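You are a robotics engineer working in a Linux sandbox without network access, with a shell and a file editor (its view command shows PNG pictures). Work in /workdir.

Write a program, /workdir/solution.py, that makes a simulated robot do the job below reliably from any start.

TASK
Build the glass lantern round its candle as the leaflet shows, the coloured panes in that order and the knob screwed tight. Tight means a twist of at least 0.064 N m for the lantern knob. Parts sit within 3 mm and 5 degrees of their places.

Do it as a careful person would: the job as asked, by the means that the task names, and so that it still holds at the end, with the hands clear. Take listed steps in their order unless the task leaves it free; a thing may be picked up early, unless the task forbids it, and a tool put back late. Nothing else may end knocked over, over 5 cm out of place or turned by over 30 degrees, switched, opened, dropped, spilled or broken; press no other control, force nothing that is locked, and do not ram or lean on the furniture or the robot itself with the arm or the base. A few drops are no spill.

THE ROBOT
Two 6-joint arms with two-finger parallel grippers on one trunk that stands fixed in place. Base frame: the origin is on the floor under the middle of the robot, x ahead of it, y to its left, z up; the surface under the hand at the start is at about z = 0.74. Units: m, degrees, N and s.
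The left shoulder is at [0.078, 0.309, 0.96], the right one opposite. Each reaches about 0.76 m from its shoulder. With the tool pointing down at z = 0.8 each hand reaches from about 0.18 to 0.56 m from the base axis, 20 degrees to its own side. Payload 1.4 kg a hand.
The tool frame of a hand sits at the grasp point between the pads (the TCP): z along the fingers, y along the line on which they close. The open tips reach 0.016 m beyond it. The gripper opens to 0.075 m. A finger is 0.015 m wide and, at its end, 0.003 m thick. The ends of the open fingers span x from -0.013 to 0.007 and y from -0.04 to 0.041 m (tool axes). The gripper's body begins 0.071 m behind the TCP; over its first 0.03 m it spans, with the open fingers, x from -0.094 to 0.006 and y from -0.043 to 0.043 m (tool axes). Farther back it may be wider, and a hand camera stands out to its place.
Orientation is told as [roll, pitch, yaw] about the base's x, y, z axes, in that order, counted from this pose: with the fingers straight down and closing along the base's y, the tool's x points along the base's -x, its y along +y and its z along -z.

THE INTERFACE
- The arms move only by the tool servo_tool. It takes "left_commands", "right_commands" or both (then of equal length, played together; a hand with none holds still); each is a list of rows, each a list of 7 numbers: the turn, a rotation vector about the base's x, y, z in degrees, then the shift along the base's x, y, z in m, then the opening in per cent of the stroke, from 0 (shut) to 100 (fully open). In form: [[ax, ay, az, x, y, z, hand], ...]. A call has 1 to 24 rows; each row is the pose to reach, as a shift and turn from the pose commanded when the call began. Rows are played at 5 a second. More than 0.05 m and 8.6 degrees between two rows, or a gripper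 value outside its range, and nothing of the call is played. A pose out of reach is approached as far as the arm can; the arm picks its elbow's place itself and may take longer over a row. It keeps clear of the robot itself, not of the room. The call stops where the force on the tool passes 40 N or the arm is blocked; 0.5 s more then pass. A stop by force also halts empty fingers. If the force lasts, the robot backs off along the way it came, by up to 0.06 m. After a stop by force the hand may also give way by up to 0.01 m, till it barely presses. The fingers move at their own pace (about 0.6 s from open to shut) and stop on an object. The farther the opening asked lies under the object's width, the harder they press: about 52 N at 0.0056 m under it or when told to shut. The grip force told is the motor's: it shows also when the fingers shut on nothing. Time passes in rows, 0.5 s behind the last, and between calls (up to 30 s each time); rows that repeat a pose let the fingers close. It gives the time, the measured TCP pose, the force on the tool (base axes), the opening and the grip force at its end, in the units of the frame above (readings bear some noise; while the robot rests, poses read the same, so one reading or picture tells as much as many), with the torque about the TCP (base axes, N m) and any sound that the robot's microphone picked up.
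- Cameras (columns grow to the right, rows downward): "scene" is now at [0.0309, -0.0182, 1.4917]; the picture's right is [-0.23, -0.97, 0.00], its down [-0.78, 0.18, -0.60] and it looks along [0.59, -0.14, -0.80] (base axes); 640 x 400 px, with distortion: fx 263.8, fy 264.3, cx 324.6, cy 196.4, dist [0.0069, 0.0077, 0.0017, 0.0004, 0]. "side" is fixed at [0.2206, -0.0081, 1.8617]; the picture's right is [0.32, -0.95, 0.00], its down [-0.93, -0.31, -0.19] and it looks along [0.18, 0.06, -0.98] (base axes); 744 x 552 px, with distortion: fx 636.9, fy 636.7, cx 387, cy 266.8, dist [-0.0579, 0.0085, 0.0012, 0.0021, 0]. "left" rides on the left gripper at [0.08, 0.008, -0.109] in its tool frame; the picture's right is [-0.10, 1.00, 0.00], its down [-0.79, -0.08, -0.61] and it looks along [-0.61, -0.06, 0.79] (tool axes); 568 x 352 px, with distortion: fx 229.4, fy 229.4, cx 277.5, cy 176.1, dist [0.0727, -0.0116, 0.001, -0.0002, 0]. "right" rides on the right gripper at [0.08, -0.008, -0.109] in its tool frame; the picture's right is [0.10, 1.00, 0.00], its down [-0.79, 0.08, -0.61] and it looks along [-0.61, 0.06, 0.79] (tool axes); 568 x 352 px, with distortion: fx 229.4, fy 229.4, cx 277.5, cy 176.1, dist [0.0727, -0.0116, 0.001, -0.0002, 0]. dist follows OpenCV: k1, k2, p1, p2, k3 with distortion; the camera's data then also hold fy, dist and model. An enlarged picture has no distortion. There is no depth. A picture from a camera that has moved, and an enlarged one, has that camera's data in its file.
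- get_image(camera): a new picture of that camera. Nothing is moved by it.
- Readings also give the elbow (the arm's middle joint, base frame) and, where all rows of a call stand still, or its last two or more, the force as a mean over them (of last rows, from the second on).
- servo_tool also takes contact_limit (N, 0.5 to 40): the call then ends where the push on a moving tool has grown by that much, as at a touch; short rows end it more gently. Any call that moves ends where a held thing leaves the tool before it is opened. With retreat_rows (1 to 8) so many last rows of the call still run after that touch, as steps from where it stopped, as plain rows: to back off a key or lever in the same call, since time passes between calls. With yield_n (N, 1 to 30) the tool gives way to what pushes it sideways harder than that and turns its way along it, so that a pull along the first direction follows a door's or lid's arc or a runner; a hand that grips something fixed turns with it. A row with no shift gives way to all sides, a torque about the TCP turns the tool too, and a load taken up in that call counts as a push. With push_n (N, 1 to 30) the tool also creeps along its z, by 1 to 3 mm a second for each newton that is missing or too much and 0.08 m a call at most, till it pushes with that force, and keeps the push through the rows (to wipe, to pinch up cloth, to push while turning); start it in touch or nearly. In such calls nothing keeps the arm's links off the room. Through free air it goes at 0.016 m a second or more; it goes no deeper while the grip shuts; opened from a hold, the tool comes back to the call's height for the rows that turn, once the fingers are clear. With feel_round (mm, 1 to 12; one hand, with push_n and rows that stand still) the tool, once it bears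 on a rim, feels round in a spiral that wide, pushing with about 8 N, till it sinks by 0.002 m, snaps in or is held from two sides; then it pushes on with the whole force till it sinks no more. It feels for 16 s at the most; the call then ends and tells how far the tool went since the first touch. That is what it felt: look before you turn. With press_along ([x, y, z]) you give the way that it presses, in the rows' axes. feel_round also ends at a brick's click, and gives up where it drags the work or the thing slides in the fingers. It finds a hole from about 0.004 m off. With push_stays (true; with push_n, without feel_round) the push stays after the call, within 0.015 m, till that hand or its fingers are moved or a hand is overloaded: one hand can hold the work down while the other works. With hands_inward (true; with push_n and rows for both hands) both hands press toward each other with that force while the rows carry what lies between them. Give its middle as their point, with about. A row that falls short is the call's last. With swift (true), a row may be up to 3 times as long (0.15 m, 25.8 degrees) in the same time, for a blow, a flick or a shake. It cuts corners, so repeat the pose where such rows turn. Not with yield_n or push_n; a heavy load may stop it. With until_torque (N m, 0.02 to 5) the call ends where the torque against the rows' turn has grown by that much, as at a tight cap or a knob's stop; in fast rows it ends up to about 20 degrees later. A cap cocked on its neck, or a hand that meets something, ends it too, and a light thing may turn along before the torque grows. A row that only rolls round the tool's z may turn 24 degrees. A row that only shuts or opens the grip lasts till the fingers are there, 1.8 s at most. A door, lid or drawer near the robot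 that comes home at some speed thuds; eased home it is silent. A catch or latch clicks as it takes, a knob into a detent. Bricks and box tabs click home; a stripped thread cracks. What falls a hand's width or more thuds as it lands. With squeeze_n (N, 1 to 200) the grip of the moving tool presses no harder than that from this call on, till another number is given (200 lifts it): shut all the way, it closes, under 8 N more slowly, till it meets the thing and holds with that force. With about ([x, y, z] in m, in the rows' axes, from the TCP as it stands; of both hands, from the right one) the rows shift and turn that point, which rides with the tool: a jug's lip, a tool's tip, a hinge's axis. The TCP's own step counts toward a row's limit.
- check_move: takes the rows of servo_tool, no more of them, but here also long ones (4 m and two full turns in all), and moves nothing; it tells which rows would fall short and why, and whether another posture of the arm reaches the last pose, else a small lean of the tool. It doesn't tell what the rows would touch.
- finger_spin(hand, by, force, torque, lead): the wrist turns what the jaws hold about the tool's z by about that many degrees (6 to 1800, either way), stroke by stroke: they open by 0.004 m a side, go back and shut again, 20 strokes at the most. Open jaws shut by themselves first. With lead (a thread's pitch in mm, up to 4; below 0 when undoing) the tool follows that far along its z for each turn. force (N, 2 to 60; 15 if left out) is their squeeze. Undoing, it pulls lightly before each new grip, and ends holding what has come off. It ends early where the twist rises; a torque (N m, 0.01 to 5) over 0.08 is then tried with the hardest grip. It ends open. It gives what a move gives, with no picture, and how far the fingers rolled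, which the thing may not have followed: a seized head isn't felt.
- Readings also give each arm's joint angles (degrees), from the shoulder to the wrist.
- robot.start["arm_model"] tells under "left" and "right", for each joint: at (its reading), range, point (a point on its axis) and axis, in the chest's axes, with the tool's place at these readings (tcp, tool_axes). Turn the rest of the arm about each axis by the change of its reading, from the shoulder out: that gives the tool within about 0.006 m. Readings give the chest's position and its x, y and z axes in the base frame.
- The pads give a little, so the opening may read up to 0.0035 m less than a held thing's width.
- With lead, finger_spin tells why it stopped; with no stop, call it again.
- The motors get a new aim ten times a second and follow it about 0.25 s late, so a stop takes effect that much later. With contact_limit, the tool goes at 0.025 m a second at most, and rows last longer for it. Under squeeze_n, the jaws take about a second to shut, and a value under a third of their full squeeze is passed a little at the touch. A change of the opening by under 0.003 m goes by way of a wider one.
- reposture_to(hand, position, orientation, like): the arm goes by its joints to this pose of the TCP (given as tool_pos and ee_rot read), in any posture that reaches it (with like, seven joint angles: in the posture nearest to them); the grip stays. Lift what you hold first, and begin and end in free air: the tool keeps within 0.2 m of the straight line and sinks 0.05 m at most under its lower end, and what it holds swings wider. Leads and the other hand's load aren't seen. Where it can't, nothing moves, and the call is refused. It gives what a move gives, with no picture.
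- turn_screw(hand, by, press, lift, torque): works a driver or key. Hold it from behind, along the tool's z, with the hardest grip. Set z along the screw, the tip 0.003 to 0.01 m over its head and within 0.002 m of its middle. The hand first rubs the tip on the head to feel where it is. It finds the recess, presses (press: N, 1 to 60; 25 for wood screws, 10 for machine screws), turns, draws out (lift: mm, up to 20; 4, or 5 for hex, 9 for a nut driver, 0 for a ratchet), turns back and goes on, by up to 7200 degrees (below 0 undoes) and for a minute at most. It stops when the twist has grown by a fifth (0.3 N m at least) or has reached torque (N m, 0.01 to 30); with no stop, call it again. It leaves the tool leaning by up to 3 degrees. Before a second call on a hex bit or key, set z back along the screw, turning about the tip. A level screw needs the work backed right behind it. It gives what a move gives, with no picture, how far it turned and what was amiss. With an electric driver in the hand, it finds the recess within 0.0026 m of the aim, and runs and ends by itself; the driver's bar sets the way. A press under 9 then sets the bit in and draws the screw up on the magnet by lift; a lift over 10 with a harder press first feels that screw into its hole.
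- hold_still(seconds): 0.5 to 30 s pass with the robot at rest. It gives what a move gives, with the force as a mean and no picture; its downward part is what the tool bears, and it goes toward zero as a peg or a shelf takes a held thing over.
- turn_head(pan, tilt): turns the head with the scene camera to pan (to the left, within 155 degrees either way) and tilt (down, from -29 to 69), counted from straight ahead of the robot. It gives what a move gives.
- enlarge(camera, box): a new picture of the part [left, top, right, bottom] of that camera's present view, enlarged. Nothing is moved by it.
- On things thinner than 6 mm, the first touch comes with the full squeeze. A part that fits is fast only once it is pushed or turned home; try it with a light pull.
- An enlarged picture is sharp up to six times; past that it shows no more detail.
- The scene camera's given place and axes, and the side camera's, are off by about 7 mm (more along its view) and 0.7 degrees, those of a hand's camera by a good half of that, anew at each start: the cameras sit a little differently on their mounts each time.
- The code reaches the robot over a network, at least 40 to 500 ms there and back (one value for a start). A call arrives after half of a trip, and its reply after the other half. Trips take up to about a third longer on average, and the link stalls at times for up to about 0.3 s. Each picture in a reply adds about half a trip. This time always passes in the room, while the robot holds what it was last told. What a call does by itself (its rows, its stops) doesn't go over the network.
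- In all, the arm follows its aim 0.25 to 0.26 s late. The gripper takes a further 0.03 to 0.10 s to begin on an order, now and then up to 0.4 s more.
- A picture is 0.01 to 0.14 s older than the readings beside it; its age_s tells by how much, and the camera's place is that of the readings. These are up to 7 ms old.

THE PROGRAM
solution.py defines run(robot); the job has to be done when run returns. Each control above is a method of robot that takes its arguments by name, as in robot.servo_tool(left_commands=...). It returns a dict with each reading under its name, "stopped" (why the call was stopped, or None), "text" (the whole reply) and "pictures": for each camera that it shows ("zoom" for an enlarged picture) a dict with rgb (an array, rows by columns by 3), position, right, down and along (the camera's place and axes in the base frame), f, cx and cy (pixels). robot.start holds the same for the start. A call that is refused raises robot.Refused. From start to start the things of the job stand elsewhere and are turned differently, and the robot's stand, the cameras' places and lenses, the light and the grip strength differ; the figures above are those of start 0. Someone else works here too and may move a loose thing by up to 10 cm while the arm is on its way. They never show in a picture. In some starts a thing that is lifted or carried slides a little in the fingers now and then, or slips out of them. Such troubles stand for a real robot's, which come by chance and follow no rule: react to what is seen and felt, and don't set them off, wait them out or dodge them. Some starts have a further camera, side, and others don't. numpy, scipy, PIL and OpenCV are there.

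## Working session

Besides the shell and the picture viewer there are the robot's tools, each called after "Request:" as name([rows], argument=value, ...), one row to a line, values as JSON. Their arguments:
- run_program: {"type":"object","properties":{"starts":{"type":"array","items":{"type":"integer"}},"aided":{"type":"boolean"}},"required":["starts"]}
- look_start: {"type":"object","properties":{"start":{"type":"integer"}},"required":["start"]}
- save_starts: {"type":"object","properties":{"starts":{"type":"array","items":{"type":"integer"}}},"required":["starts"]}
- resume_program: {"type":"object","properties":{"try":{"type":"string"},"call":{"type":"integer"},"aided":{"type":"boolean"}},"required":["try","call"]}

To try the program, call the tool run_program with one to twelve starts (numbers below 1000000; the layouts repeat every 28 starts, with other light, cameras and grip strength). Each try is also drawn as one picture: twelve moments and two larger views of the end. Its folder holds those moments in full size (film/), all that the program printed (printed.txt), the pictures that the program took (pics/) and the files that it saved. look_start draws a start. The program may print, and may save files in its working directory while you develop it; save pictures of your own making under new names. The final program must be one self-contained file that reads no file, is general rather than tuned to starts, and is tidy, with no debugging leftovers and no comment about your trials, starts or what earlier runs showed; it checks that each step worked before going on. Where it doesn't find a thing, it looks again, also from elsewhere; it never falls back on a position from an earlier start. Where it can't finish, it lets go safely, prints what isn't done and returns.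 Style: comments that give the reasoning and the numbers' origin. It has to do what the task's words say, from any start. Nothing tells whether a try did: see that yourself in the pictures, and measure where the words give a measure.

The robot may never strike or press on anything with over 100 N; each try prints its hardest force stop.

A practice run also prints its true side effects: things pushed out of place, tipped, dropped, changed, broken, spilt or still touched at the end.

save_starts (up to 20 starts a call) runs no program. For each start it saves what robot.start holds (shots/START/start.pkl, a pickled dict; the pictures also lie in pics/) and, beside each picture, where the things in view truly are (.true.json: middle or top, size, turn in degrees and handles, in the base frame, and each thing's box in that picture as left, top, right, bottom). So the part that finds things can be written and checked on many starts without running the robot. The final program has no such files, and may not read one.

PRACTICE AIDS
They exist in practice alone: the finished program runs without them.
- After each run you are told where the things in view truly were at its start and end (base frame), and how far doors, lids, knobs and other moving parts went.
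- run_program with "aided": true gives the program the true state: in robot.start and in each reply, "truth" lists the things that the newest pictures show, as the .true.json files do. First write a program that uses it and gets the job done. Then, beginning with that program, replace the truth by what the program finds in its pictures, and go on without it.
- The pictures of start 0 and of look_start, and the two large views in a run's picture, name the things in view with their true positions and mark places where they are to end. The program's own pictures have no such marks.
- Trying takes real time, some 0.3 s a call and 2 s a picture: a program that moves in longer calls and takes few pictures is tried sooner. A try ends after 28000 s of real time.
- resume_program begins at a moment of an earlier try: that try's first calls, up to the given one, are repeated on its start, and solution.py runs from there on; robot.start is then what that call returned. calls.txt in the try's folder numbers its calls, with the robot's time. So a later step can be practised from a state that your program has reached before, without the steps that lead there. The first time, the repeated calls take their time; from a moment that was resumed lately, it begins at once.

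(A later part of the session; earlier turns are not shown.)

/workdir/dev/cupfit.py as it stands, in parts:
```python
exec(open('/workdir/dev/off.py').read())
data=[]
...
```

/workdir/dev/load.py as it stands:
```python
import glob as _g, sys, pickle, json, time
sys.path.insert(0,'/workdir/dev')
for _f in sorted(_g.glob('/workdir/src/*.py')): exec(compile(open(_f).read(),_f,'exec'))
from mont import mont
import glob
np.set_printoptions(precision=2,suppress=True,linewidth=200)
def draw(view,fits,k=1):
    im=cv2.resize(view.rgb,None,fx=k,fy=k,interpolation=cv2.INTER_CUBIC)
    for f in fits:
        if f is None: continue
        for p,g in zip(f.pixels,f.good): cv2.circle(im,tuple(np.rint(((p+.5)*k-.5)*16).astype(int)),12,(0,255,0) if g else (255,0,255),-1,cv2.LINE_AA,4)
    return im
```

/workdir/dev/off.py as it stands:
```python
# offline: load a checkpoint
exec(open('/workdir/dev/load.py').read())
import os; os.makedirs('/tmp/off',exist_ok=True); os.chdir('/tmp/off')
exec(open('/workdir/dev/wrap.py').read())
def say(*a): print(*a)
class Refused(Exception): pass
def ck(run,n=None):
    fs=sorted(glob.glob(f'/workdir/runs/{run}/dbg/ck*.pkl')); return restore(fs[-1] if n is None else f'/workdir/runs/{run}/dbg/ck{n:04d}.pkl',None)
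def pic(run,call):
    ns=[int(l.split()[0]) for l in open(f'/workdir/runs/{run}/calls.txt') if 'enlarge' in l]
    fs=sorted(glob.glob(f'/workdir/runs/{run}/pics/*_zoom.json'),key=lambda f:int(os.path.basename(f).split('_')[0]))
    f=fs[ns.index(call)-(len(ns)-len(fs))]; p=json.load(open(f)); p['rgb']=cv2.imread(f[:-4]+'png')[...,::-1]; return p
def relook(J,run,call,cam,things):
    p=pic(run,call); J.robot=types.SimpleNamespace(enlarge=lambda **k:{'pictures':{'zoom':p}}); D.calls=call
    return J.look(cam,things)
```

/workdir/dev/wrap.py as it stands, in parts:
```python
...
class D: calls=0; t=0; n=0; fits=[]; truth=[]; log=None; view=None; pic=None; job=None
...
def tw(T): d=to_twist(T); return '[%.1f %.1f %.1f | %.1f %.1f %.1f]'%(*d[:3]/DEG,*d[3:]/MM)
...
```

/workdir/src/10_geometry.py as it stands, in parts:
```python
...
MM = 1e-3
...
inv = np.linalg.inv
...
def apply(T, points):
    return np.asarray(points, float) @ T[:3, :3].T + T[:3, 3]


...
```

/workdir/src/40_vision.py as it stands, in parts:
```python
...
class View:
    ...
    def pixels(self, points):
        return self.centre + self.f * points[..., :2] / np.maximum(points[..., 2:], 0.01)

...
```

```bash
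cd /workdir; cp -r src /tmp/src_034; grep -E "CHECKPOINT|TROUBLE|> take|identify|> locate|> inspect|> move" runs/034_start10/log.txt | cut -c1-220 | sed -n 8,50p; grep -A12 "> locate candle" runs/034_start10/log.txt | tail -14 | cut -c1-260
```

```text
37 t57 CHECKPOINT fit_part cup
38 t57 CHECKPOINT make_room
38 t57 > take right base ease 0.78 tilt 35 pad [-50.   0.  24.] q [ 39.  57. -16. -73.  14.  19.]
69 t112 > take left cup ease 0.48 tilt 50 pad [ 0.  0. 24.] q [-60.  59.  -8. -99.  10.   9.]
79 t147 CHECKPOINT enter left cup
107 t191 CHECKPOINT fit_part candle
108 t191 > take left candle ease 0.99 tilt 20 pad [ 0.  0. 48.] q [-41.  43.   1. -61.   8.  25.]
115 t207 CHECKPOINT enter left candle
118 t211 TROUBLE in enter left candle : the left arm TEST DROP
118 t211 CHECKPOINT recover
126 t214   identify scene candle 0.63  [None, None, None] False [array([521.,  84., 766.]), array([483.,  35., 804.])]
130 t222 > locate candle
131 t222   identify scene candle 0.63  ['0.08/99'] False [array([521.,  84., 766.]), array([483.,  35., 804.]), array([ 374., -590.,  774.]), array([ 374., -665.,  774.])]
136 t222   identify scene candle 0.63  ['0.00/83', '0.27/62', '0.00/80'] False [array([521.,  84., 766.]), array([483.,  35., 804.]), array([ 374., -590.,  774.]), array([ 374., -665.,  774.])]
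148 t222   identify scene candle 0.5 fallen ['1.00/76', '0.91/103', '0.74/58', '0.73/56', '0.75/56', '0.66/58', '0.71/58', '0.72/61', '0.73/55', '0.97/95', '0.70/99'] True [478.  30. 823.] [-0.13 -0.01  0.99] [array([521
148 t222 > inspect candle
152 t237   identify left candle 0.5 fallen ['0.99/100', '0.97/97'] True [488.  31. 804.] [-0. -0.  1.] [array([521.,  84., 766.]), array([483.,  35., 804.]), array([ 374., -590.,  774.]), array([ 374., -665.,  774.])]
154 t244 CHECKPOINT fit_part candle
155 t244 > move candle
155 t244 > take left candle ease 1.04 tilt 55 pad [ 0.  0. 48.] q [-20.  42.  10. -89. -44. -44.]
175 t287 > take left candle ease 0.96 tilt 20 pad [ 0. -0. 48.] q [-42.  46.  -4. -61.   2.   8.]
184 t306 CHECKPOINT enter left candle
187 t311 TROUBLE in enter left candle : the left arm TEST DROP
187 t311 CHECKPOINT recover
195 t315   identify scene candle 0.63  [None, None, None] False [array([521.,  84., 766.]), array([564.,  83., 794.])]
199 t324 > locate candle
200 t324   identify scene candle 0.63  ['0.00/99'] False [array([521.,  84., 766.]), array([564.,  83., 794.]), array([ 374., -590.,  774.]), array([ 374., -665.,  774.])]
201 t324 CHECKPOINT fit_part post 1
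202 t324 > take right post 1 ease 0.79 tilt 45 pad [  0.   0. 112.] q [ 46.  31.  12. -79.  28.  30.]
210 t343 CHECKPOINT enter right post 1
234 t377 CHECKPOINT fit_part post 4
235 t377 > take left post 4 ease 0.81 tilt 30 pad [  0.   0. 112.] q [ -9.   6.  40. -75.   2.   3.]
243 t398 CHECKPOINT enter left post 4
265 t423 CHECKPOINT fit_part post 2
266 t423 > take left post 2 ease 0.82 tilt 25 pad [  0.   0. 112.] q [-27.  14.  28. -65.   9.  21.]
272 t434 CHECKPOINT enter left post 2
295 t462 CHECKPOINT fit_part post 3
296 t462 > take left post 3 ease 0.90 tilt 10 pad [ -0.   0. 112.] q [-17.  22.  16. -46.   2.  12.]
302 t474 CHECKPOINT enter left post 3
325 t501 CHECKPOINT fit_part blue pane
326 t501 > take left blue pane ease 0.85 tilt 35 pad [ 0.  0. 95.] q [  1.  53. -25. -61.  -9. -17.]
335 t520 CHECKPOINT enter left blue pane
362 t564 CHECKPOINT fit_part green pane
--
199 t324 > locate candle
200 t324   identify scene candle 0.63  ['0.00/99'] False [array([521.,  84., 766.]), array([564.,  83., 794.]), array([ 374., -590.,  774.]), array([ 374., -665.,  774.])]
201 t324   look scene candle:0.64/66[1.1 -0.4 0.0 | -0.2 0.2 -0.1]
201 t324 CHECKPOINT fit_part post 1
202 t324   look scene base:0.96/140[0.0 -0.0 -0.0 | 0.0 0.0 -0.0] pane_holder:0.98/56[0.0 -0.0 -0.0 | 0.0 -0.0 -0.0] post_holder:0.99/71[0.0 0.0 -0.0 | 0.0 0.0 0.0] roof:0.94/315[0.0 -0.0 0.0 | -0.0 0.0 0.0] knob:0.55/132[0.0 0.0 0.0 | -0.0 0.0 0.0]
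202 t324 > take right post 1 ease 0.79 tilt 45 pad [  0.   0. 112.] q [ 46.  31.  12. -79.  28.  30.]
204 t334   move r [385  66 922] err [ 3.6 -0.6  4.5] dq [-0.4  -0.5   0.1  -0.48  0.22  0.47] w38.1 F [-0.2, -1.2, 0.6] Tz 0.01
205 t334   look right post_1:0.83/341[0.0 0.0 -0.5 | 0.6 2.3 0.3]
206 t337   move r [381  80 866] err [ 0.3 -1.1  2.3] dq [-0.18 -0.25 -0.28  0.75  0.2   0.16] w38.1 F [-0.1, -0.8, 0.1] Tz 0.02
207 t337   look right post_1:0.98/208[0.0 0.1 0.2 | -0.9 0.4 0.5]
209 t341   pursue r [378  78 891] err [ -3.1  -2.  -18. ] [-1.5  1.5  0.1] F [-0.4, 0.9, -0.8] [0.01, -0.02, 0.03]
210 t343   pursue r [380  80 909] err [-1.3  0.2  0.4] [-0.   0.2 -0.1] F [-0.1, -0.4, -1.3] [-0.02, -0.04, 0.02]
210 t343 CHECKPOINT enter right post 1
```

View /workdir/runs/034_start10/film.png

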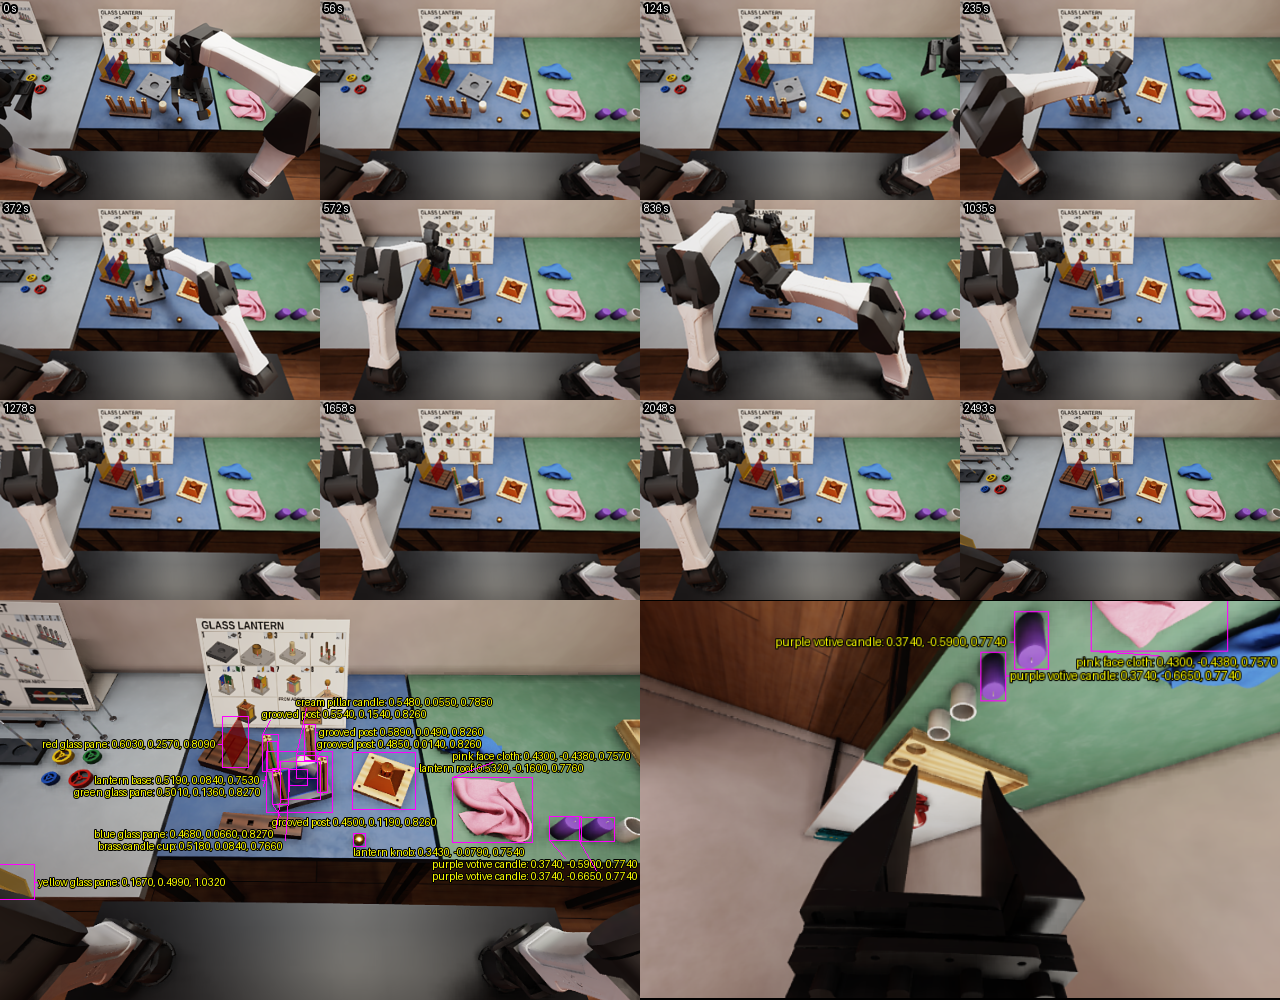

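```bash
cd /workdir; L=runs/034_start10/log.txt; grep -nE "CHECKPOINT|TROUBLE|> put_back" $L | sed -n 28,50p | cut -c1-150; n=$(grep -n "> put_back" $L | head -1 | cut -d: -f1); sed -n "$n,+75p" $L | grep -v " look " | cut -c1-200
```

```text
572:470 t752 CHECKPOINT fit_part yellow pane
574:471 t752 CHECKPOINT enter left yellow pane
623:508 t820 TROUBLE in lower left yellow pane : the yellow pane jams
624:508 t820 CHECKPOINT recover
638:522 t846 > put_back left yellow pane
639:522 t846 CHECKPOINT enter left yellow pane
871:674 t1089 TROUBLE in enter left yellow pane : the yellow pane does not go in
872:674 t1089 CHECKPOINT recover
876:677 t1091 CHECKPOINT fit_part yellow pane
878:678 t1091 CHECKPOINT enter left yellow pane
927:713 t1152 TROUBLE in lower left yellow pane : the yellow pane jams
928:713 t1152 CHECKPOINT recover
937:722 t1171 > put_back left yellow pane
938:722 t1171 CHECKPOINT enter left yellow pane
1175:877 t1420 TROUBLE in enter left yellow pane : the yellow pane does not go in
1176:877 t1420 CHECKPOINT recover
1180:880 t1422 CHECKPOINT fit_part yellow pane
1182:881 t1422 CHECKPOINT enter left yellow pane
1223:911 t1473 TROUBLE in lower left yellow pane : the yellow pane jams
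1224:911 t1473 CHECKPOINT recover
1233:920 t1492 > put_back left yellow pane
1234:920 t1492 CHECKPOINT enter left yellow pane
1490:1087 t1753 TROUBLE in enter left yellow pane : the yellow pane does not go in
522 t846 > put_back left yellow pane
522 t846 CHECKPOINT enter left yellow pane
525 t851   move l [645 319 921] err [ 1.9 -4.5  7.5] dq [-0.44 -0.48 -0.54  0.39 -0.16 -0.32] w2.3 F [-1.5, -0.4, -1.2] Tz -0.01
527 t851   off [-0.5 0.7 -0.1 | -2.2 0.1 61.4] tgt [-0.5 0.7 -0.6 | -5.0 -0.2 61.4] sd [0.11 0.22 0.14 0.32 0.26 0.3 ]
528 t856   land .2345. [-0.2 -0.6 0.7 | 2.0 -0.7 -1.3] trim [ 0.3  0.3  0.4 -0.3  0.1  0.2]
528 t856   at [-0.2 -0.6 0.7 | 2.0 -0.7 31.9] F[-1.8, 0.4, -1.0]
530 t856   off [-0.2 -0.7 0.8 | 2.4 -1.1 31.6] tgt [-0.2 -0.7 0.3 | -0.4 -1.4 31.6] sd [0.09 0.17 0.11 0.27 0.22 0.28]
531 t862   land .23456 [-0.1 -0.2 0.2 | 1.0 0.7 -0.5] trim [ 0.3  0.3  0.4 -0.3  0.1  0.2]
531 t862   at [-0.1 -0.2 0.2 | 1.0 0.7 32.7] F[-0.7, 0.1, -1.0]
533 t862   off [-0.1 -0.2 0.2 | 1.2 0.4 32.6] tgt [-0.1 -0.2 -0.3 | -1.6 0.1 32.6] sd [0.08 0.15 0.09 0.24 0.21 0.27]
535 t862   off [-0.0 -0.3 0.2 | 1.2 0.4 32.5] tgt [-0.0 -0.3 -0.3 | -1.6 0.1 32.5] sd [0.07 0.13 0.08 0.21 0.19 0.26]
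536 t867   land .234.. [-0.2 0.1 0.2 | 0.1 0.2 0.2] trim [ 0.3  0.3  0.4 -0.3  0.1  0.2]
536 t867   at [-0.2 0.1 0.2 | 0.1 0.2 24.4] F[-0.4, -1.0, -1.2]
538 t867   off [-0.2 0.1 0.2 | 0.1 -0.0 24.4] tgt [-0.2 0.1 -0.3 | -2.6 -0.3 24.4] sd [0.07 0.12 0.07 0.21 0.19 0.26]
538 t867   peck
539 t870   at [-0.2 -0.0 0.1 | -6.2 -2.7 20.1] F[-1.9, -1.0, 0.4]
541 t870   off [-0.1 0.1 0.2 | -6.6 -2.7 20.2] tgt [-0.1 0.1 -0.3 | -9.4 -3.0 20.2] sd [0.12 0.21 0.1  0.31 0.27 0.28]
544 t873   off [-0.1 -0.1 0.2 | 2.2 0.8 23.4] tgt [-0.1 -0.1 -0.2 | -0.5 0.5 23.5] sd [0.09 0.19 0.13 0.28 0.22 0.22]
545 t877   land .234.. [-0.0 -0.0 0.4 | 1.0 0.2 -0.2] trim [ 0.3  0.3  0.4 -0.3  0.1  0.2]
545 t877   at [-0.0 -0.0 0.4 | 1.0 0.2 24.0] F[-1.2, -1.7, -0.4]
546 t882   land .23456 [-0.2 0.0 -0.1 | -0.9 -0.8 -0.4] trim [ 0.3  0.3  0.4 -0.3  0.1  0.2]
546 t882   at [-0.2 0.0 -0.1 | -0.9 -0.8 23.9] F[-0.9, -0.3, -0.5]
547 t888   land .234.6 [-0.2 -0.0 -0.0 | -0.0 -0.6 -0.6] trim [ 0.3  0.3  0.4 -0.3  0.1  0.2]
547 t888   at [-0.2 -0.0 -0.0 | -0.0 -0.6 23.6] F[-0.7, 0.0, 0.0]
549 t888   off [-0.3 0.0 -0.0 | -0.2 -0.9 23.7] tgt [-0.3 0.0 -0.5 | -3.0 -1.2 23.8] sd [0.08 0.15 0.1  0.23 0.2  0.23]
550 t893   land .234.6 [-0.0 -0.0 0.4 | -0.3 -0.7 -0.2] trim [ 0.3  0.3  0.4 -0.3  0.1  0.2]
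550 t893   at [-0.0 -0.0 0.4 | -0.3 -0.7 24.0] F[-1.1, 0.3, -0.7]
551 t898   land .2345. [-0.1 0.1 0.3 | 0.3 -0.1 1.0] trim [ 0.3  0.3  0.4 -0.3  0.1  0.2]
551 t898   at [-0.1 0.1 0.3 | 0.3 -0.1 25.2] F[-1.0, -0.6, -0.2]
553 t898   off [-0.1 0.1 0.3 | 0.2 -0.3 25.4] tgt [-0.1 0.1 -0.2 | -2.6 -0.7 25.4] sd [0.07 0.13 0.09 0.21 0.18 0.22]
553 t898   peck
554 t901   at [0.0 -0.2 0.3 | -5.9 -3.0 20.1] F[-1.7, -0.1, 0.8]
556 t901   off [0.1 -0.0 0.3 | -6.4 -3.1 20.3] tgt [0.1 -0.0 -0.2 | -9.2 -3.3 20.3] sd [0.12 0.22 0.1  0.31 0.26 0.26]
559 t904   off [-0.2 0.3 0.3 | 0.2 -0.4 24.6] tgt [-0.2 0.3 -0.2 | -2.6 -0.7 24.6] sd [0.09 0.19 0.13 0.29 0.23 0.26]
560 t908   land .234.. [0.1 -0.2 0.3 | -0.4 0.2 0.3] trim [ 0.3  0.3  0.4 -0.3  0.1  0.2]
560 t908   at [0.1 -0.2 0.3 | 0.2 -0.0 24.5] F[-0.6, -0.9, -1.2]
562 t908   off [0.1 -0.1 0.3 | -0.1 -0.4 24.8] tgt [0.1 -0.1 -0.2 | -2.9 -0.7 24.8] sd [0.08 0.15 0.1  0.24 0.2  0.25]
563 t914   land .234.6 [-0.1 -0.0 0.1 | -0.1 -0.1 -0.1] trim [ 0.3  0.3  0.4 -0.3  0.1  0.2]
563 t914   at [-0.1 -0.0 0.1 | 0.5 -0.4 24.1] F[-0.8, 0.9, -0.6]
565 t914   off [-0.1 -0.0 0.1 | 0.4 -0.5 24.2] tgt [-0.1 -0.0 -0.3 | -2.4 -0.8 24.2] sd [0.07 0.13 0.08 0.22 0.19 0.24]
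565 t914   peck
566 t916   at [-0.1 -0.1 0.1 | -4.5 -2.3 19.8] F[-2.5, 0.0, 1.4]
568 t916   off [-0.0 -0.1 0.1 | -4.3 -2.3 20.6] tgt [-0.0 -0.1 -0.4 | -7.1 -2.5 20.6] sd [0.12 0.21 0.1  0.3  0.26 0.22]
571 t920   off [-0.0 0.1 0.2 | 2.3 1.0 23.7] tgt [-0.0 0.1 -0.3 | -0.5 0.6 23.7] sd [0.09 0.18 0.13 0.28 0.22 0.22]
```

```bash
cd /workdir; L=runs/034_start4/log.txt; grep -E "CHECKPOINT|TROUBLE|> take|identify|> move" $L | sed -n '/TEST DROP/,$p' | sed 's/array//g' | cut -c1-260 | awk 'NR<10 || NR>34' | head -60; tail -22 $L | cut -c1-220
```

```text
169 t332 TROUBLE in enter left post 1 : the left arm TEST DROP
169 t332 CHECKPOINT recover
182 t342   identify scene post 1 0.63  [None, None, None] False [([555., 252., 774.]), ([329., 322., 824.]), ([328., 268., 824.]), ([327., 214., 824.])]
194 t342   identify scene post 1 0.5 fallen ['0.45/157', '0.28/119', '0.41/236', '0.37/265', '0.47/192', '0.30/110', '0.55/183', '0.42/210', '0.57/398', '0.59/176', '0.55/175'] True [286. 308. 807.] [ 0.15 -0.89 -0.42] [([555., 252., 774.]), ([329., 322., 824.
197 t364   identify left post 1 0.5 fallen ['0.15/435', '0.14/194'] False [([555., 252., 774.]), ([329., 322., 824.]), ([328., 268., 824.]), ([327., 214., 824.])]
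203 t374   identify left post 1 0.63  ['0.15/427', '0.09/410', '0.11/428'] False [([555., 252., 774.]), ([329., 322., 824.]), ([328., 268., 824.]), ([327., 214., 824.])]
215 t374   identify left post 1 0.5 fallen ['0.61/329', '0.96/328', '0.28/130', '0.52/225', '0.65/231', '0.39/251', '0.90/316', '0.33/213', '0.49/327', '0.35/194', '0.90/303'] True [559. 256. 768.] [ 0.92  0.17 -0.35] [([555., 252., 774.]), ([329., 322., 824.]
218 t398   identify left post 1 0.5 fallen ['0.92/166', '0.93/147'] True [566. 252. 767.] [-0.92 -0.16  0.36] [([555., 252., 774.]), ([329., 322., 824.]), ([328., 268., 824.]), ([327., 214., 824.])]
219 t403 CHECKPOINT fit_part post 1
347 t563   identify left post 1 0.5 fallen ['0.90/180', '0.91/156'] True [562. 253. 770.] [ 0.92  0.17 -0.36] [([555., 252., 774.]), ([329., 322., 824.]), ([328., 268., 824.]), ([327., 214., 824.])]
348 t568 CHECKPOINT fit_part post 1
349 t568 > take right post 1 ease -0.05 tilt 135 pad [ 3.54 -0.   72.46] q [  43.   99.  -58. -119.   13. -107.]
349 t568 TROUBLE in fit_part post 1 : neither hand can take the post 1 to its place
349 t568 CHECKPOINT recover
357 t568   identify scene post 1 0.63  [None, None, None] False [([555., 252., 774.]), ([329., 322., 824.]), ([328., 268., 824.]), ([327., 214., 824.])]
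369 t568   identify scene post 1 0.5 fallen ['0.47/148', '0.30/140', '0.53/146', '0.48/194', '0.31/117', '0.39/319', '0.39/145', '0.42/227', '0.36/132', '0.28/100', '0.69/384'] True [289. 305. 803.] [ 0.17 -0.86 -0.48] [([555., 252., 774.]), ([329., 322., 824.
372 t593   identify left post 1 0.5 fallen ['0.22/315', '0.56/392'] True [284. 306. 806.] [-0.26  0.88  0.39] [([555., 252., 774.]), ([329., 322., 824.]), ([328., 268., 824.]), ([327., 214., 824.])]
373 t599 CHECKPOINT fit_part post 1
376 t599 TROUBLE in fit_part post 1 : something has been moved
376 t599 CHECKPOINT recover
384 t599   identify scene post 1 0.63  [None, None, None] False [([555., 252., 774.]), ([329., 322., 824.]), ([328., 268., 824.]), ([327., 214., 824.])]
396 t599   identify scene post 1 0.5 fallen ['0.30/103', '0.45/247', '0.43/202', '0.46/210', '0.31/91', '0.41/229', '0.49/194', '0.33/93', '0.48/139', '0.49/181', '0.38/129'] False [([555., 252., 774.]), ([329., 322., 824.]), ([328., 268., 824.]), ([327., 214.
401 t625   identify left post 1 0.63  ['0.30/184', '0.38/202', '0.05/172'] False [([555., 252., 774.]), ([329., 322., 824.]), ([328., 268., 824.]), ([327., 214., 824.])]
413 t625   identify left post 1 0.5 fallen ['0.48/196', '0.94/320', '0.58/259', '0.50/209', '0.39/227', '0.52/253', '0.93/292', '0.59/165', '0.94/309', '0.45/143', '0.33/155'] True [555. 258. 771.] [ 0.92  0.17 -0.36] [([555., 252., 774.]), ([329., 322., 824.]
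416 t648   identify left post 1 0.5 fallen ['0.91/314', '0.88/283'] True [557. 256. 770.] [ 0.92  0.16 -0.36] [([555., 252., 774.]), ([329., 322., 824.]), ([328., 268., 824.]), ([327., 214., 824.])]
417 t654 CHECKPOINT fit_part post 1
418 t654 > take left post 1 ease -0.03 tilt 125 pad [ -0.    -4.1  109.13] q [-23.  90. -46. -51.  82. -29.]
418 t654 TROUBLE in fit_part post 1 : neither hand can take the post 1 to its place
418 t654 CHECKPOINT recover
426 t654   identify scene post 1 0.63  [None, None, None] False [([555., 252., 774.]), ([329., 322., 824.]), ([328., 268., 824.]), ([327., 214., 824.])]
438 t654   identify scene post 1 0.5 fallen ['0.42/192', '0.45/210', '0.41/233', '0.28/115', '0.37/150', '0.51/179', '0.47/203', '0.56/155', '0.27/81', '0.47/197', '0.41/379'] False [([555., 252., 774.]), ([329., 322., 824.]), ([328., 268., 824.]), ([327., 214
444 t682   identify left post 1 0.63  ['0.38/216', '0.34/169', '0.22/170'] False [([555., 252., 774.]), ([329., 322., 824.]), ([328., 268., 824.]), ([327., 214., 824.])]
456 t682   identify left post 1 0.5 fallen ['0.95/350', '0.64/270', '0.77/308', '0.61/274', '0.34/218', '0.59/272', '0.52/294', '0.48/184', '0.92/392', '0.83/345', '0.61/294'] True [558. 257. 771.] [ 0.92  0.17 -0.36] [([555., 252., 774.]), ([329., 322., 824.]
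460 t705   identify left post 1 0.5 fallen ['1.00/213', '0.95/223'] True [561. 259. 767.] [ 0.91  0.16 -0.37] [([555., 252., 774.]), ([329., 322., 824.]), ([328., 268., 824.]), ([327., 214., 824.])]
461 t712 CHECKPOINT fit_part post 1
462 t712 > take left post 1 ease -0.02 tilt 115 pad [-4.53  0.   73.89] q [ -5.  70. -49. -22.   6.  13.]
462 t712 TROUBLE in fit_part post 1 : neither hand can take the post 1 to its place
462 t712 CHECKPOINT recover
470 t712   identify scene post 1 0.63  [None, None, None] False [([555., 252., 774.]), ([329., 322., 824.]), ([328., 268., 824.]), ([327., 214., 824.])]
482 t712   identify scene post 1 0.5 fallen ['0.32/133', '0.44/209', '0.38/192', '0.26/98', '0.43/214', '0.49/210', '0.50/155', '0.42/163', '0.34/140', '0.57/181', '0.47/133'] False [([555., 252., 774.]), ([329., 322., 824.]), ([328., 268., 824.]), ([327., 214
487 t737   identify left post 1 0.63  [None, None, None] False [([555., 252., 774.]), ([329., 322., 824.]), ([328., 268., 824.]), ([327., 214., 824.])]
499 t737   identify left post 1 0.5 fallen ['0.54/287', '0.27/231', '0.34/378', '0.17/222', None, '0.56/234', '0.53/265', '0.55/245', '0.61/287', '0.68/243', '0.36/58'] True [341. 303. 830.] [-0.02  0.28  0.96] [([555., 252., 774.]), ([329., 322., 824.]), ([32
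502 t757   identify left post 1 0.5 fallen ['0.00/49', '0.09/176'] False [([555., 252., 774.]), ([329., 322., 824.]), ([328., 268., 824.]), ([327., 214., 824.])]
509 t769   identify left post 1 0.63  ['0.22/235', '0.17/152', '0.12/131'] False [([555., 252., 774.]), ([329., 322., 824.]), ([328., 268., 824.]), ([327., 214., 824.])]
521 t769   identify left post 1 0.5 fallen ['0.32/205', '0.52/207', '0.44/169', '0.52/241', '0.64/237', '0.51/153', '0.40/353', '0.65/363', '0.57/232', '0.32/108', '0.61/272'] True [306. 292. 811.] [ 0.05  0.78 -0.63] [([555., 252., 774.]), ([329., 322., 824.]
524 t787   identify left post 1 0.5 fallen ['0.25/460', '0.18/423'] False [([555., 252., 774.]), ([329., 322., 824.]), ([328., 268., 824.]), ([327., 214., 824.])]
531 t799   identify right post 1 0.63  ['0.07/234', '0.06/240', '0.09/228'] False [([555., 252., 774.]), ([329., 322., 824.]), ([328., 268., 824.]), ([327., 214., 824.])]
543 t799   identify right post 1 0.5 fallen [None, None, '1.00/78', '0.50/210', None, None, None, '0.44/79', '0.78/106', '0.51/78', None] True [325. 212. 811.] [-0.    0.23 -0.97] [([555., 252., 774.]), ([329., 322., 824.]), ([328., 268., 824.]), ([327., 214.,
546 t818   identify left post 1 0.5 fallen ['0.75/313', None] True [323. 214. 813.] [ 0.01 -0.   -1.  ] [([555., 252., 774.]), ([329., 322., 824.]), ([328., 268., 824.]), ([327., 214., 824.])]
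549 t831 CHECKPOINT fit_part post 1
551 t831 > move post 1
551 t831 > take right post 1 ease 0.72 tilt 125 pad [ 0.    4.1  73.13] q [ 55.  49.  -1. -95.  33.  25.]
574 t890 > take right post 1 ease 0.67 tilt 65 pad [ 0.    4.53 78.11] q [ 38.  45.  18. -58. -25.  81.]
583 t915 CHECKPOINT enter right post 1
         ~~~~^^^^^^^^^^^^^^
  File "solution.py", line 2350, in main
    def main(robot): _run(robot)
                     ~~~~^^^^^^^
  File "solution.py", line 2255, in run
    Job(robot).build()
    ~~~~~~~~~~~~~~~~^^
  File "solution.py", line 2376, in build_
    _build(s)
    ~~~~~~^^^
  File "solution.py", line 2238, in build
    self.persist()
    ~~~~~~~~~~~~^^
  File "solution.py", line 2222, in persist
    self.fit_part(part)
    ~~~~~~~~~~~~~^^^^^^
  File "solution.py", line 2422, in fp_
    if not any(DROPS.values()): raise SystemError('test done at '+part.name)
                                ^^^^^^^^^^^^^^^^^^^^^^^^^^^^^^^^^^^^^^^^^^^^
SystemError: test done at post 1

612 t960 END cpu 175
```

```bash
cd /workdir; L=runs/034_start10/log.txt; grep -E "^(52[3-7]|53[4-8]) .*look" $L | cut -c1-200; grep -l "put_back.*pane" runs/0[23]*/log.txt; cat dev/mont.py | head -20; python3 - <<'E'
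import cv2,numpy as np
ims=[cv2.resize(cv2.imread(f'/workdir/runs/034_start10/dbg/{n:04d}.jpg'),(900,560)) for n in (526,527,537,538)]
cv2.imwrite('/workdir/view/m.jpg',np.vstack([np.hstack(ims[:2]),np.hstack(ims[2:])]))
E
```

```text
523 t846   look scene yellow_pane:0.99/158[-0.0 -0.1 0.0 | 0.2 -0.1 0.1]
524 t846   look left yellow_pane:1.00/80[0.0 0.0 -0.0 | -0.0 -0.0 -0.0]
526 t851   look scene pane_holder:0.99/95[0.0 0.0 -0.0 | -0.3 0.1 -0.0] yellow_pane:1.00/72[-0.1 0.1 0.1 | -0.5 -0.3 0.7]
527 t851   look left pane_holder:None yellow_pane:1.00/80[0.0 -0.0 -0.1 | -0.0 0.2 -0.1]
534 t862   look left pane_holder:None yellow_pane:1.00/79[-0.0 -0.0 -0.0 | -0.0 0.0 0.0]
535 t862   look scene pane_holder:1.00/92[0.0 -0.0 0.0 | 0.0 -0.0 -0.0] yellow_pane:0.99/78[0.0 -0.0 0.0 | -0.0 -0.1 -0.1]
537 t867   look left pane_holder:None yellow_pane:1.00/79[-0.0 -0.0 -0.0 | -0.0 -0.0 0.0]
538 t867   look scene pane_holder:0.99/96[0.0 -0.0 0.0 | 0.0 0.0 -0.0] yellow_pane:1.00/78[-0.0 0.0 0.0 | 0.0 -0.2 -0.0]
runs/034_start10/log.txt
import sys
from PIL import Image, ImageDraw
def mont(files,out,cols=2,w=None):
    ims=[Image.open(f).convert('RGB') if isinstance(f,str) else Image.fromarray(f) for f in files]
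    if w: ims=[i.resize((w,int(i.height*w/i.width)),Image.LANCZOS) for i in ims]
    W=max(i.width for i in ims);H=max(i.height for i in ims)
    rows=(len(ims)+cols-1)//cols
    M=Image.new('RGB',(W*cols,H*rows))
    for k,i in enumerate(ims):
        M.paste(i,(W*(k%cols),H*(k//cols)))
        if isinstance(files[k],str): ImageDraw.Draw(M).text((W*(k%cols)+2,H*(k//cols)+2),files[k].split('/')[-1],fill=(0,255,0))
    M.save(out)
if __name__=='__main__':
    mont(sys.argv[4:],sys.argv[1],int(sys.argv[2]),int(sys.argv[3]))
```

View /workdir/view/m.jpg

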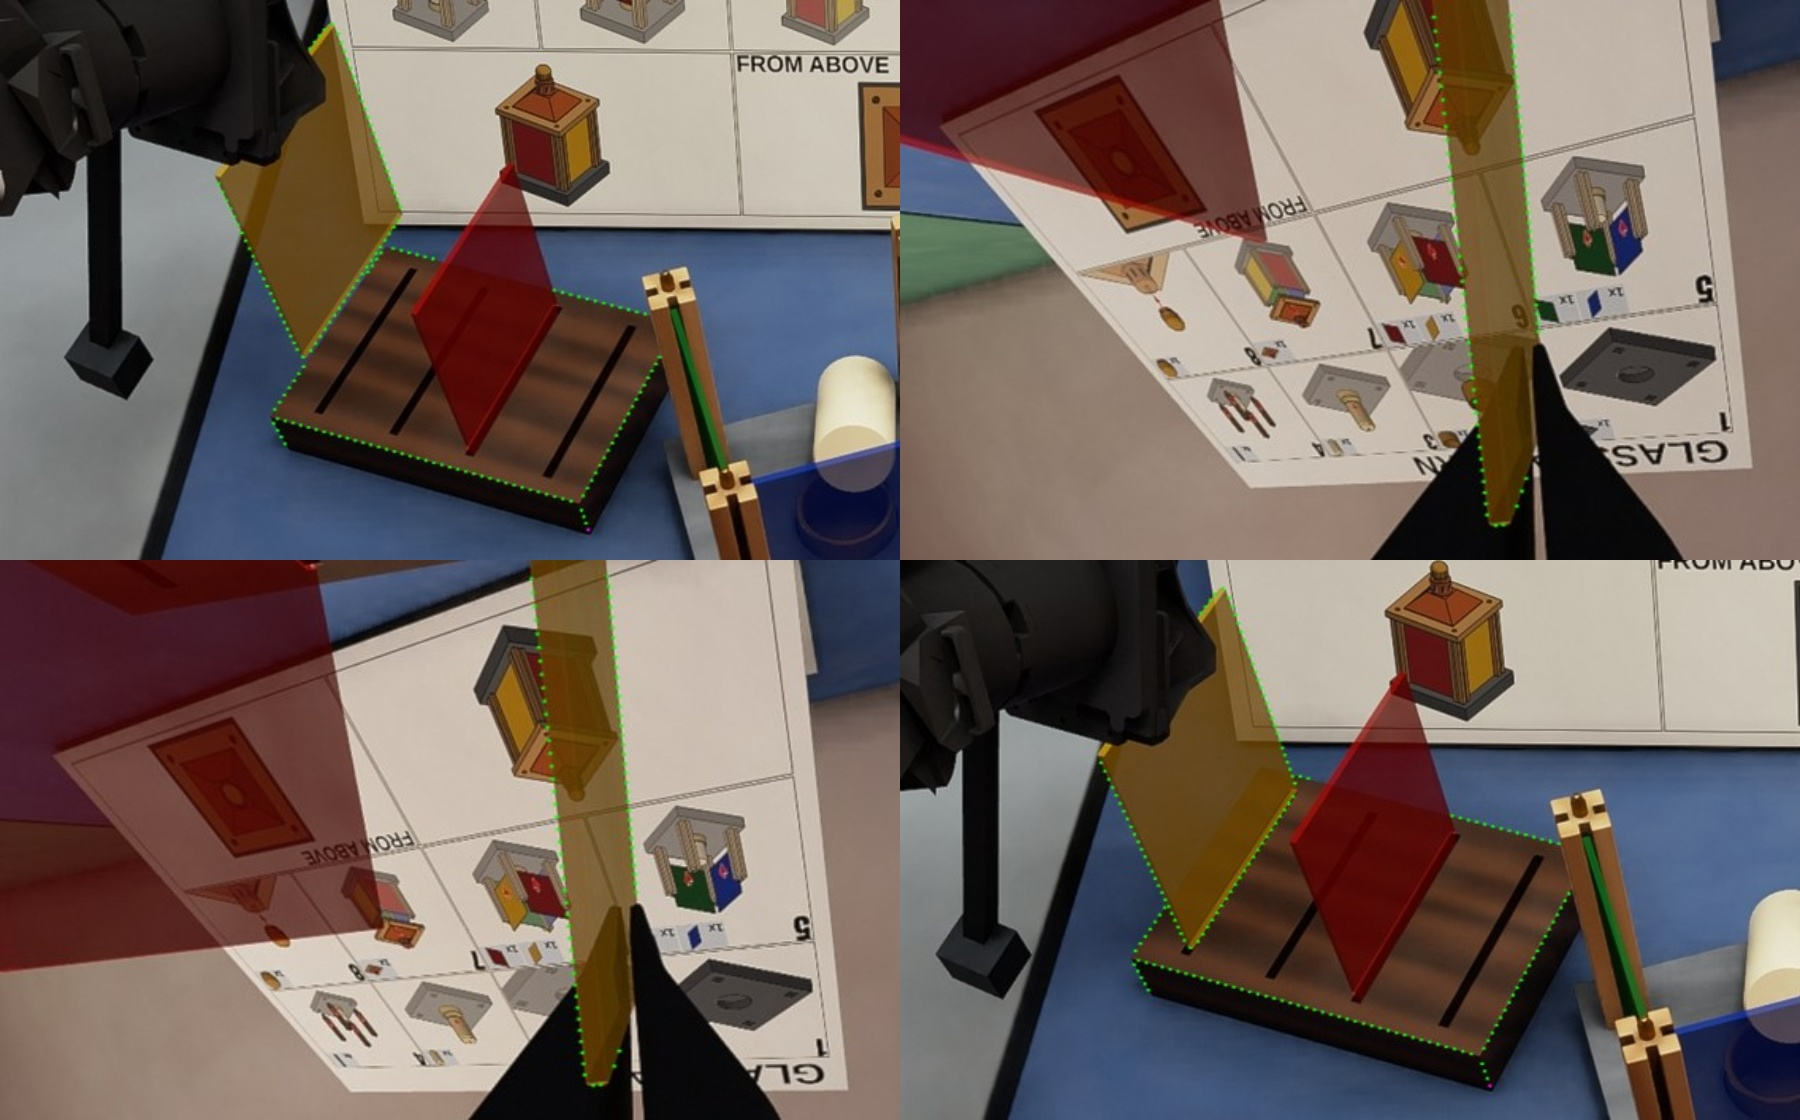

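```bash
cd /workdir; cat > /tmp/r4.py <<'E'
exec(open('/workdir/dev/off.py').read())
run='034_start10'; J=ck(run,522); H=J.pane_holder; 
relook(J,run,526,'scene',[H]); v=D.view; T=inv(J.cameras['scene'].pose)@H.pose
def prof(a,b,n=161):
    P=np.linspace(a,b,n); px=v.pixels(apply(T,P*MM)).astype(np.float32); return P,cv2.remap(v.light,px[None],None,cv2.INTER_CUBIC)[0,:,0]
def edges(P,L,ax):
    lo=L.min(); hi=np.median(np.r_[L[:20],L[-20:]]); k=np.flatnonzero(L<(lo+hi)/2); return P[k[0],ax].round(1),P[k[-1],ax].round(1)
for x in (-60,-20,20,60):
    print(x,[edges(*prof((x-8,y,28),(x+8,y,28)),0) for y in (-40,0,40)],edges(*prof((x,-57,28),(x,57,28),1141),1))
p=[q for q in J.panes if 'yellow' in q.name][0]; print(tw(p.home[1]), [ (q.name,tw(q.home[1] if q.home else q.value)) for q in J.panes])
E
python3 /tmp/r4.py 2>&1 | sed 's/np.float64//g'
```

```text
  look scene pane_holder:0.99/108[0.0 0.0 0.0 | -0.1 0.0 -0.0]
-60 [((-66.0), (-60.8)), ((-65.9), (-60.8)), ((-65.9), (-61.1))] ((-57.0), (49.0))
-20 [((-23.7), (-19.7)), ((-23.7), (-19.8)), ((-23.7), (-12.0))] ((47.6), (50.8))
20 [((18.3), (23.0)), ((19.2), (27.7)), ((18.4), (23.1))] ((6.6), (50.8))
60 [((60.5), (65.2)), ((60.5), (65.1)), ((60.5), (65.1))] ((-36.0), (46.3))
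[-1.5 -1.7 90.5 | 60.4 2.8 7.8] [('blue pane', '[-1.3 -1.5 90.2 | 20.4 0.3 8.1]'), ('green pane', '[1.1 1.4 90.1 | -62.1 -0.8 7.6]'), ('yellow pane', '[-1.5 -1.7 90.5 | 60.4 2.8 7.8]'), ('red pane', '[1.2 1.3 90.1 | -20.2 -0.4 8.0]')]
```

```bash
cd /workdir; for s in 3 1; do L=runs/034_start$s/log.txt; grep -E "TROUBLE|> take|identify|> move|plan_right" $L | sed -n '/TEST DROP/,$p' | sed "s/array//g;s/'//g" | cut -c1-230 ; done; grep -B8 "TROUBLE.*not where it was" runs/034_start3/log.txt | cut -c1-200;  grep -B12 "TROUBLE.*out of the" runs/034_start2/log.txt | cut -c1-200; grep -B3 -A3 "TROUBLE.*held thing" runs/034_start0/log.txt | cut -c1-200
```

```text
50 t81 TROUBLE in put_down right knob : the right arm TEST DROP
55 t83   identify scene knob 0.63  [0.88/94] True [ 355. -195.  754.] [ 0. -0.  1.] [([ 352., -201.,  754.])]
59 t90   identify scene knob 0.63  [0.85/140] True [ 354. -196.  754.] [-0. -0.  1.] [([ 352., -201.,  754.])]
59 t90 > take right knob ease 1.00 tilt 15 pad [ 0.  0. 16.] q [ 19.  25.  41. -80.  -1.  -5.]
68 t108 TROUBLE in put_down right knob : the right arm TEST DROP
75 t110   identify scene knob 0.63  [0.53/142, 0.23/144, None] False [([ 296., -272.,  753.])]
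79 t117   identify scene knob 0.63  [0.00/140] False [([ 296., -272.,  753.])]
84 t117   identify scene knob 0.63  [0.61/140, 0.27/140, 0.62/140] False [([ 296., -272.,  753.])]
96 t117   identify scene knob 0.5 fallen [0.60/128, 0.61/140, 0.56/125, 0.61/144, 0.48/161, 0.72/147, 0.57/160, 0.30/134, 0.70/143, 0.61/129, 0.27/134] True [ 293. -261.  766.] [ 0.27 -0.48  0.83] [([ 296., -272.,  753.])]
99 t129   identify right knob 0.5 fallen [0.50/145, 0.53/145] False [([ 296., -272.,  753.])]
105 t138   identify left knob 0.63  [0.35/141, 0.30/144, 0.21/140] False [([ 296., -272.,  753.])]
117 t138   identify left knob 0.5 fallen [0.48/122, 0.12/148, 0.53/131, 0.52/140, None, 0.40/95, 0.53/137, 0.10/130, None, 0.52/150, 0.58/71] False [([ 296., -272.,  753.])]
123 t153   identify left knob 0.63  [0.19/143, None, 0.28/146] False [([ 296., -272.,  753.])]
135 t153   identify left knob 0.5 fallen [0.39/151, 0.43/134, 0.51/67, 0.35/166, None, 0.44/169, 0.43/142, 0.20/129, 0.34/170, 0.52/157, 0.44/105] False [([ 296., -272.,  753.])]
142 t172   identify right knob 0.63  [None, None, None] False [([ 296., -272.,  753.])]
154 t172   identify right knob 0.5 fallen [None, None, None, None, None, None, 0.76/128, None, None, None, None] True [542. 130. 806.] [ 0.59 -0.75 -0.28] [([ 296., -272.,  753.])]
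157 t183   identify left knob 0.5 fallen [0.62/150, 0.45/130] True [528. 113. 833.] [ 0.68 -0.66 -0.32] [([ 296., -272.,  753.])]
160 t195 > plan_righting knob
160 t195 > move knob
160 t195 > take right knob ease 0.31 tilt 35 pad [ 0.29 -0.5  14.67] q [  26.   78.  -19. -156.   79.   50.]
163 t222 TROUBLE in move knob : the knob is not where it was
172 t227   identify scene knob 0.63  [0.51/142, 0.64/42, None] False [([ 296., -272.,  753.])]
180 t237   identify scene knob 0.63  [0.62/140, 0.46/140, 0.27/140] False [([ 296., -272.,  753.])]
192 t237   identify scene knob 0.5 fallen [0.63/126, 0.56/141, 0.57/139, 0.58/139, 0.35/157, 0.50/159, 0.52/130, 0.47/139, 0.58/143, 0.43/159, 0.69/140] True [ 288. -258.  777.] [ 0.52 -0.47  0.72] [([ 296., -272.,  753.])]
195 t249   identify right knob 0.5 fallen [0.52/150, 0.55/144] False [([ 296., -272.,  753.])]
201 t258   identify left knob 0.63  [0.26/143, 0.34/144, 0.34/142] False [([ 296., -272.,  753.])]
213 t258   identify left knob 0.5 fallen [0.07/75, 0.50/20, 0.13/141, 0.58/132, 0.58/133, 0.51/117, 0.58/147, 0.16/147, 0.56/134, 0.13/151, 0.36/73] False [([ 296., -272.,  753.])]
220 t275   identify left knob 0.63  [0.50/50, 0.59/51, 0.44/52] False [([ 296., -272.,  753.])]
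232 t275   identify left knob 0.5 fallen [0.34/179, None, 0.44/143, None, None, 0.43/174, 0.48/116, 0.50/161, 0.41/133, 0.62/79, 0.41/154] False [([ 296., -272.,  753.])]
240 t294   identify right knob 0.63  [0.54/125, 0.56/128, None] False [([ 296., -272.,  753.])]
252 t294   identify right knob 0.5 fallen [0.60/127, 0.62/124, 0.66/143, 0.66/128, 0.53/151, 0.57/176, None, 0.52/44, 0.46/59, 0.64/122, 0.66/144] True [ 295. -270.  737.] [ 0.54 -0.38  0.75] [([ 296., -272.,  753.])]
255 t307   identify right knob 0.5 fallen [0.48/149, 0.60/173] True [ 297. -270.  744.] [-0.42  0.58 -0.7 ] [([ 296., -272.,  753.])]
256 t312 > plan_righting knob
47 t77 TROUBLE in put_down right knob : the right arm TEST DROP
52 t79   identify scene knob 0.63  [0.84/142] True [ 412. -143.  754.] [-0. -0.  1.] [([ 415., -145.,  754.])]
57 t87   identify scene knob 0.63  [0.82/142] True [ 412. -143.  754.] [0. 0. 1.] [([ 415., -145.,  754.])]
57 t87 > take right knob ease 0.89 tilt 25 pad [-0.  0. 16.] q [ 23.  30.  32. -87.   1.   2.]
67 t109 TROUBLE in put_down right knob : the right arm TEST DROP
72 t111   identify scene knob 0.63  [0.82/140] True [524. -98. 754.] [ 0. -0.  1.] [([ 528., -100.,  754.])]
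77 t120   identify scene knob 0.63  [0.77/142] True [524. -97. 754.] [ 0. -0.  1.] [([ 528., -100.,  754.])]
77 t120 > take right knob ease 1.00 tilt 15 pad [ 0. -0. 16.] q [ 23.  61. -28. -45.  -8. -33.]
90 t148 TROUBLE in put_down right knob : the right arm TEST DROP
95 t151   identify scene knob 0.63  [0.98/66] True [ 467. -128.  754.] [ 0. -0.  1.] [([ 471., -131.,  754.])]
99 t158   identify scene knob 0.63  [0.79/146] True [ 467. -128.  754.] [ 0. -0.  1.] [([ 471., -131.,  754.])]
100 t158 > take right base ease 1.00 tilt 15 pad [  0. -50.  24.] q [ 31.  44.   3. -61.  -5. -18.]
137 t220 > take right cup ease 0.83 tilt 0 pad [ 0.  0. 24.] q [ 13.  34.  21. -55.   0.  -1.]
157 t183   identify left knob 0.5 fallen ['0.62/150', '0.45/130'] True [528. 113. 833.] [ 0.68 -0.66 -0.32] [array([ 296., -272.,  753.])]
158 t189   move l [ 188  538 1068] err [ 0.8 -1.5 -1.7] dq [-0.39 -0.55  0.88 -0.6   0.18  0.09] w74.9 F [0.5, -0.6, -0.9] Tz 0.0
160 t195   move r [ 196 -530 1069] err [ 1.1 -0.5  0. ] dq [ 0.49  0.55 -0.51  0.34 -0.5   0.24] w18.2 F [0.6, -0.6, -0.2] Tz 0.03
160 t195 > plan_righting knob
160 t195 > move knob
160 t195 > take right knob ease 0.31 tilt 35 pad [ 0.29 -0.5  14.67] q [  26.   78.  -19. -156.   79.   50.]
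162 t222   move r [541  84 877] err [ 3.7 -3.4  6.8] dq [-0.43 -0.72  0.27 -0.55 -0.27 -0.4 ] w46.1 F [-0.1, -0.3, 1.1] Tz -0.01
163 t222   look right knob:0.30/125[0.3 0.4 0.0 | 1.1 2.9 3.6]
163 t222 TROUBLE in move knob : the knob is not where it was
112 t209   look right base:1.00/266[2.4 -0.6 -0.5 | 0.3 0.9 -0.5]
113 t211   pursue r [366  69 779] err [-4.7 -4.3  0.5] [-1.1  0.9 -1.3] F [2.5, -11.5, 3.9] [0.18, -0.55, -0.96]
114 t211   look right base:1.00/266[1.8 -1.0 -0.7 | 0.5 0.3 -0.5]
115 t213   pursue r [366  73 781] err [-4.9 -1.2  1. ] [-0.4  1.2  0.1] F [2.6, -10.8, 3.0] [0.01, -0.23, -0.79]
116 t213   look right base:0.99/265[1.0 -1.3 -0.7 | 0.7 -0.1 -0.3]
117 t216   pursue r [367  74 782] err [-4.3 -0.2  0.3] [-0.1  0.6 -0. ] F [2.5, -9.6, 4.6] [0.07, -0.28, -0.83]
118 t216   look right base:0.99/265[0.8 -0.8 -0.3 | 0.4 0.0 -0.1]
119 t218   pursue r [368  75 782] err [-3.4  0.5 -0.5] [0.1 0.4 0.4] F [1.4, -10.2, 3.3] [-0.01, -0.21, -0.75]
120 t218   look right base:0.97/266[0.4 -0.5 -0.4 | 0.1 -0.0 0.1]
120 t218 > let_go right base
121 t221   move r [366  72 783] err [-1.3 -3.3  1.3] dq [-0.   -0.34  0.59  0.41 -0.42 -0.7 ] w50.4 F [-2.7, -3.4, -2.1] Tz -0.14
122 t222   move r [368  74 783] err [nan nan nan] dq [ 0.12   nan   nan   nan  0.01 -0.12] w69.4 F [0.5, 0.8, 0.1] Tz -0.04
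122 t222 TROUBLE in let_go right base : out of the right arm's reach
101 t178   pursue r [347 -56 779] err [-7.1 -4.5 -0.1] [-0.8  1.5 -0.2] F [0.5, -11.5, 5.5] [0.0, -0.24, -0.72]
102 t178   look right base:0.99/262[1.0 -1.7 -0.2 | 0.7 0.3 0.6]
103 t180    ROBOT servo_tool stopped in row 7 (right hand): the held thing left the tool; the commanded pose is now the measured one right joints allow a turn about the tool's z of: [190.0, -50.0] / s
103 t180 TROUBLE in shift_base : the right arm stopped in row 7 (right hand): the held thing left the tool; the commanded pose is now the measured one
103 t180 CHECKPOINT recover
104 t182   move r [363 -26 784] err [ 1.3  2.9 -0.3] dq [-0.   -0.   -0.01 -0.7   0.38 -0.04] w0.1 F [-0.3, -0.8, 0.4] Tz 0.0
106 t186   move r [362 -21 834] err [-1.3  4.7 -9.5] dq [ 0.31  1.09  0.4  -1.68  0.68 -0.22] w17.9 F [-0.7, 0.1, -1.5] Tz 0.0
```

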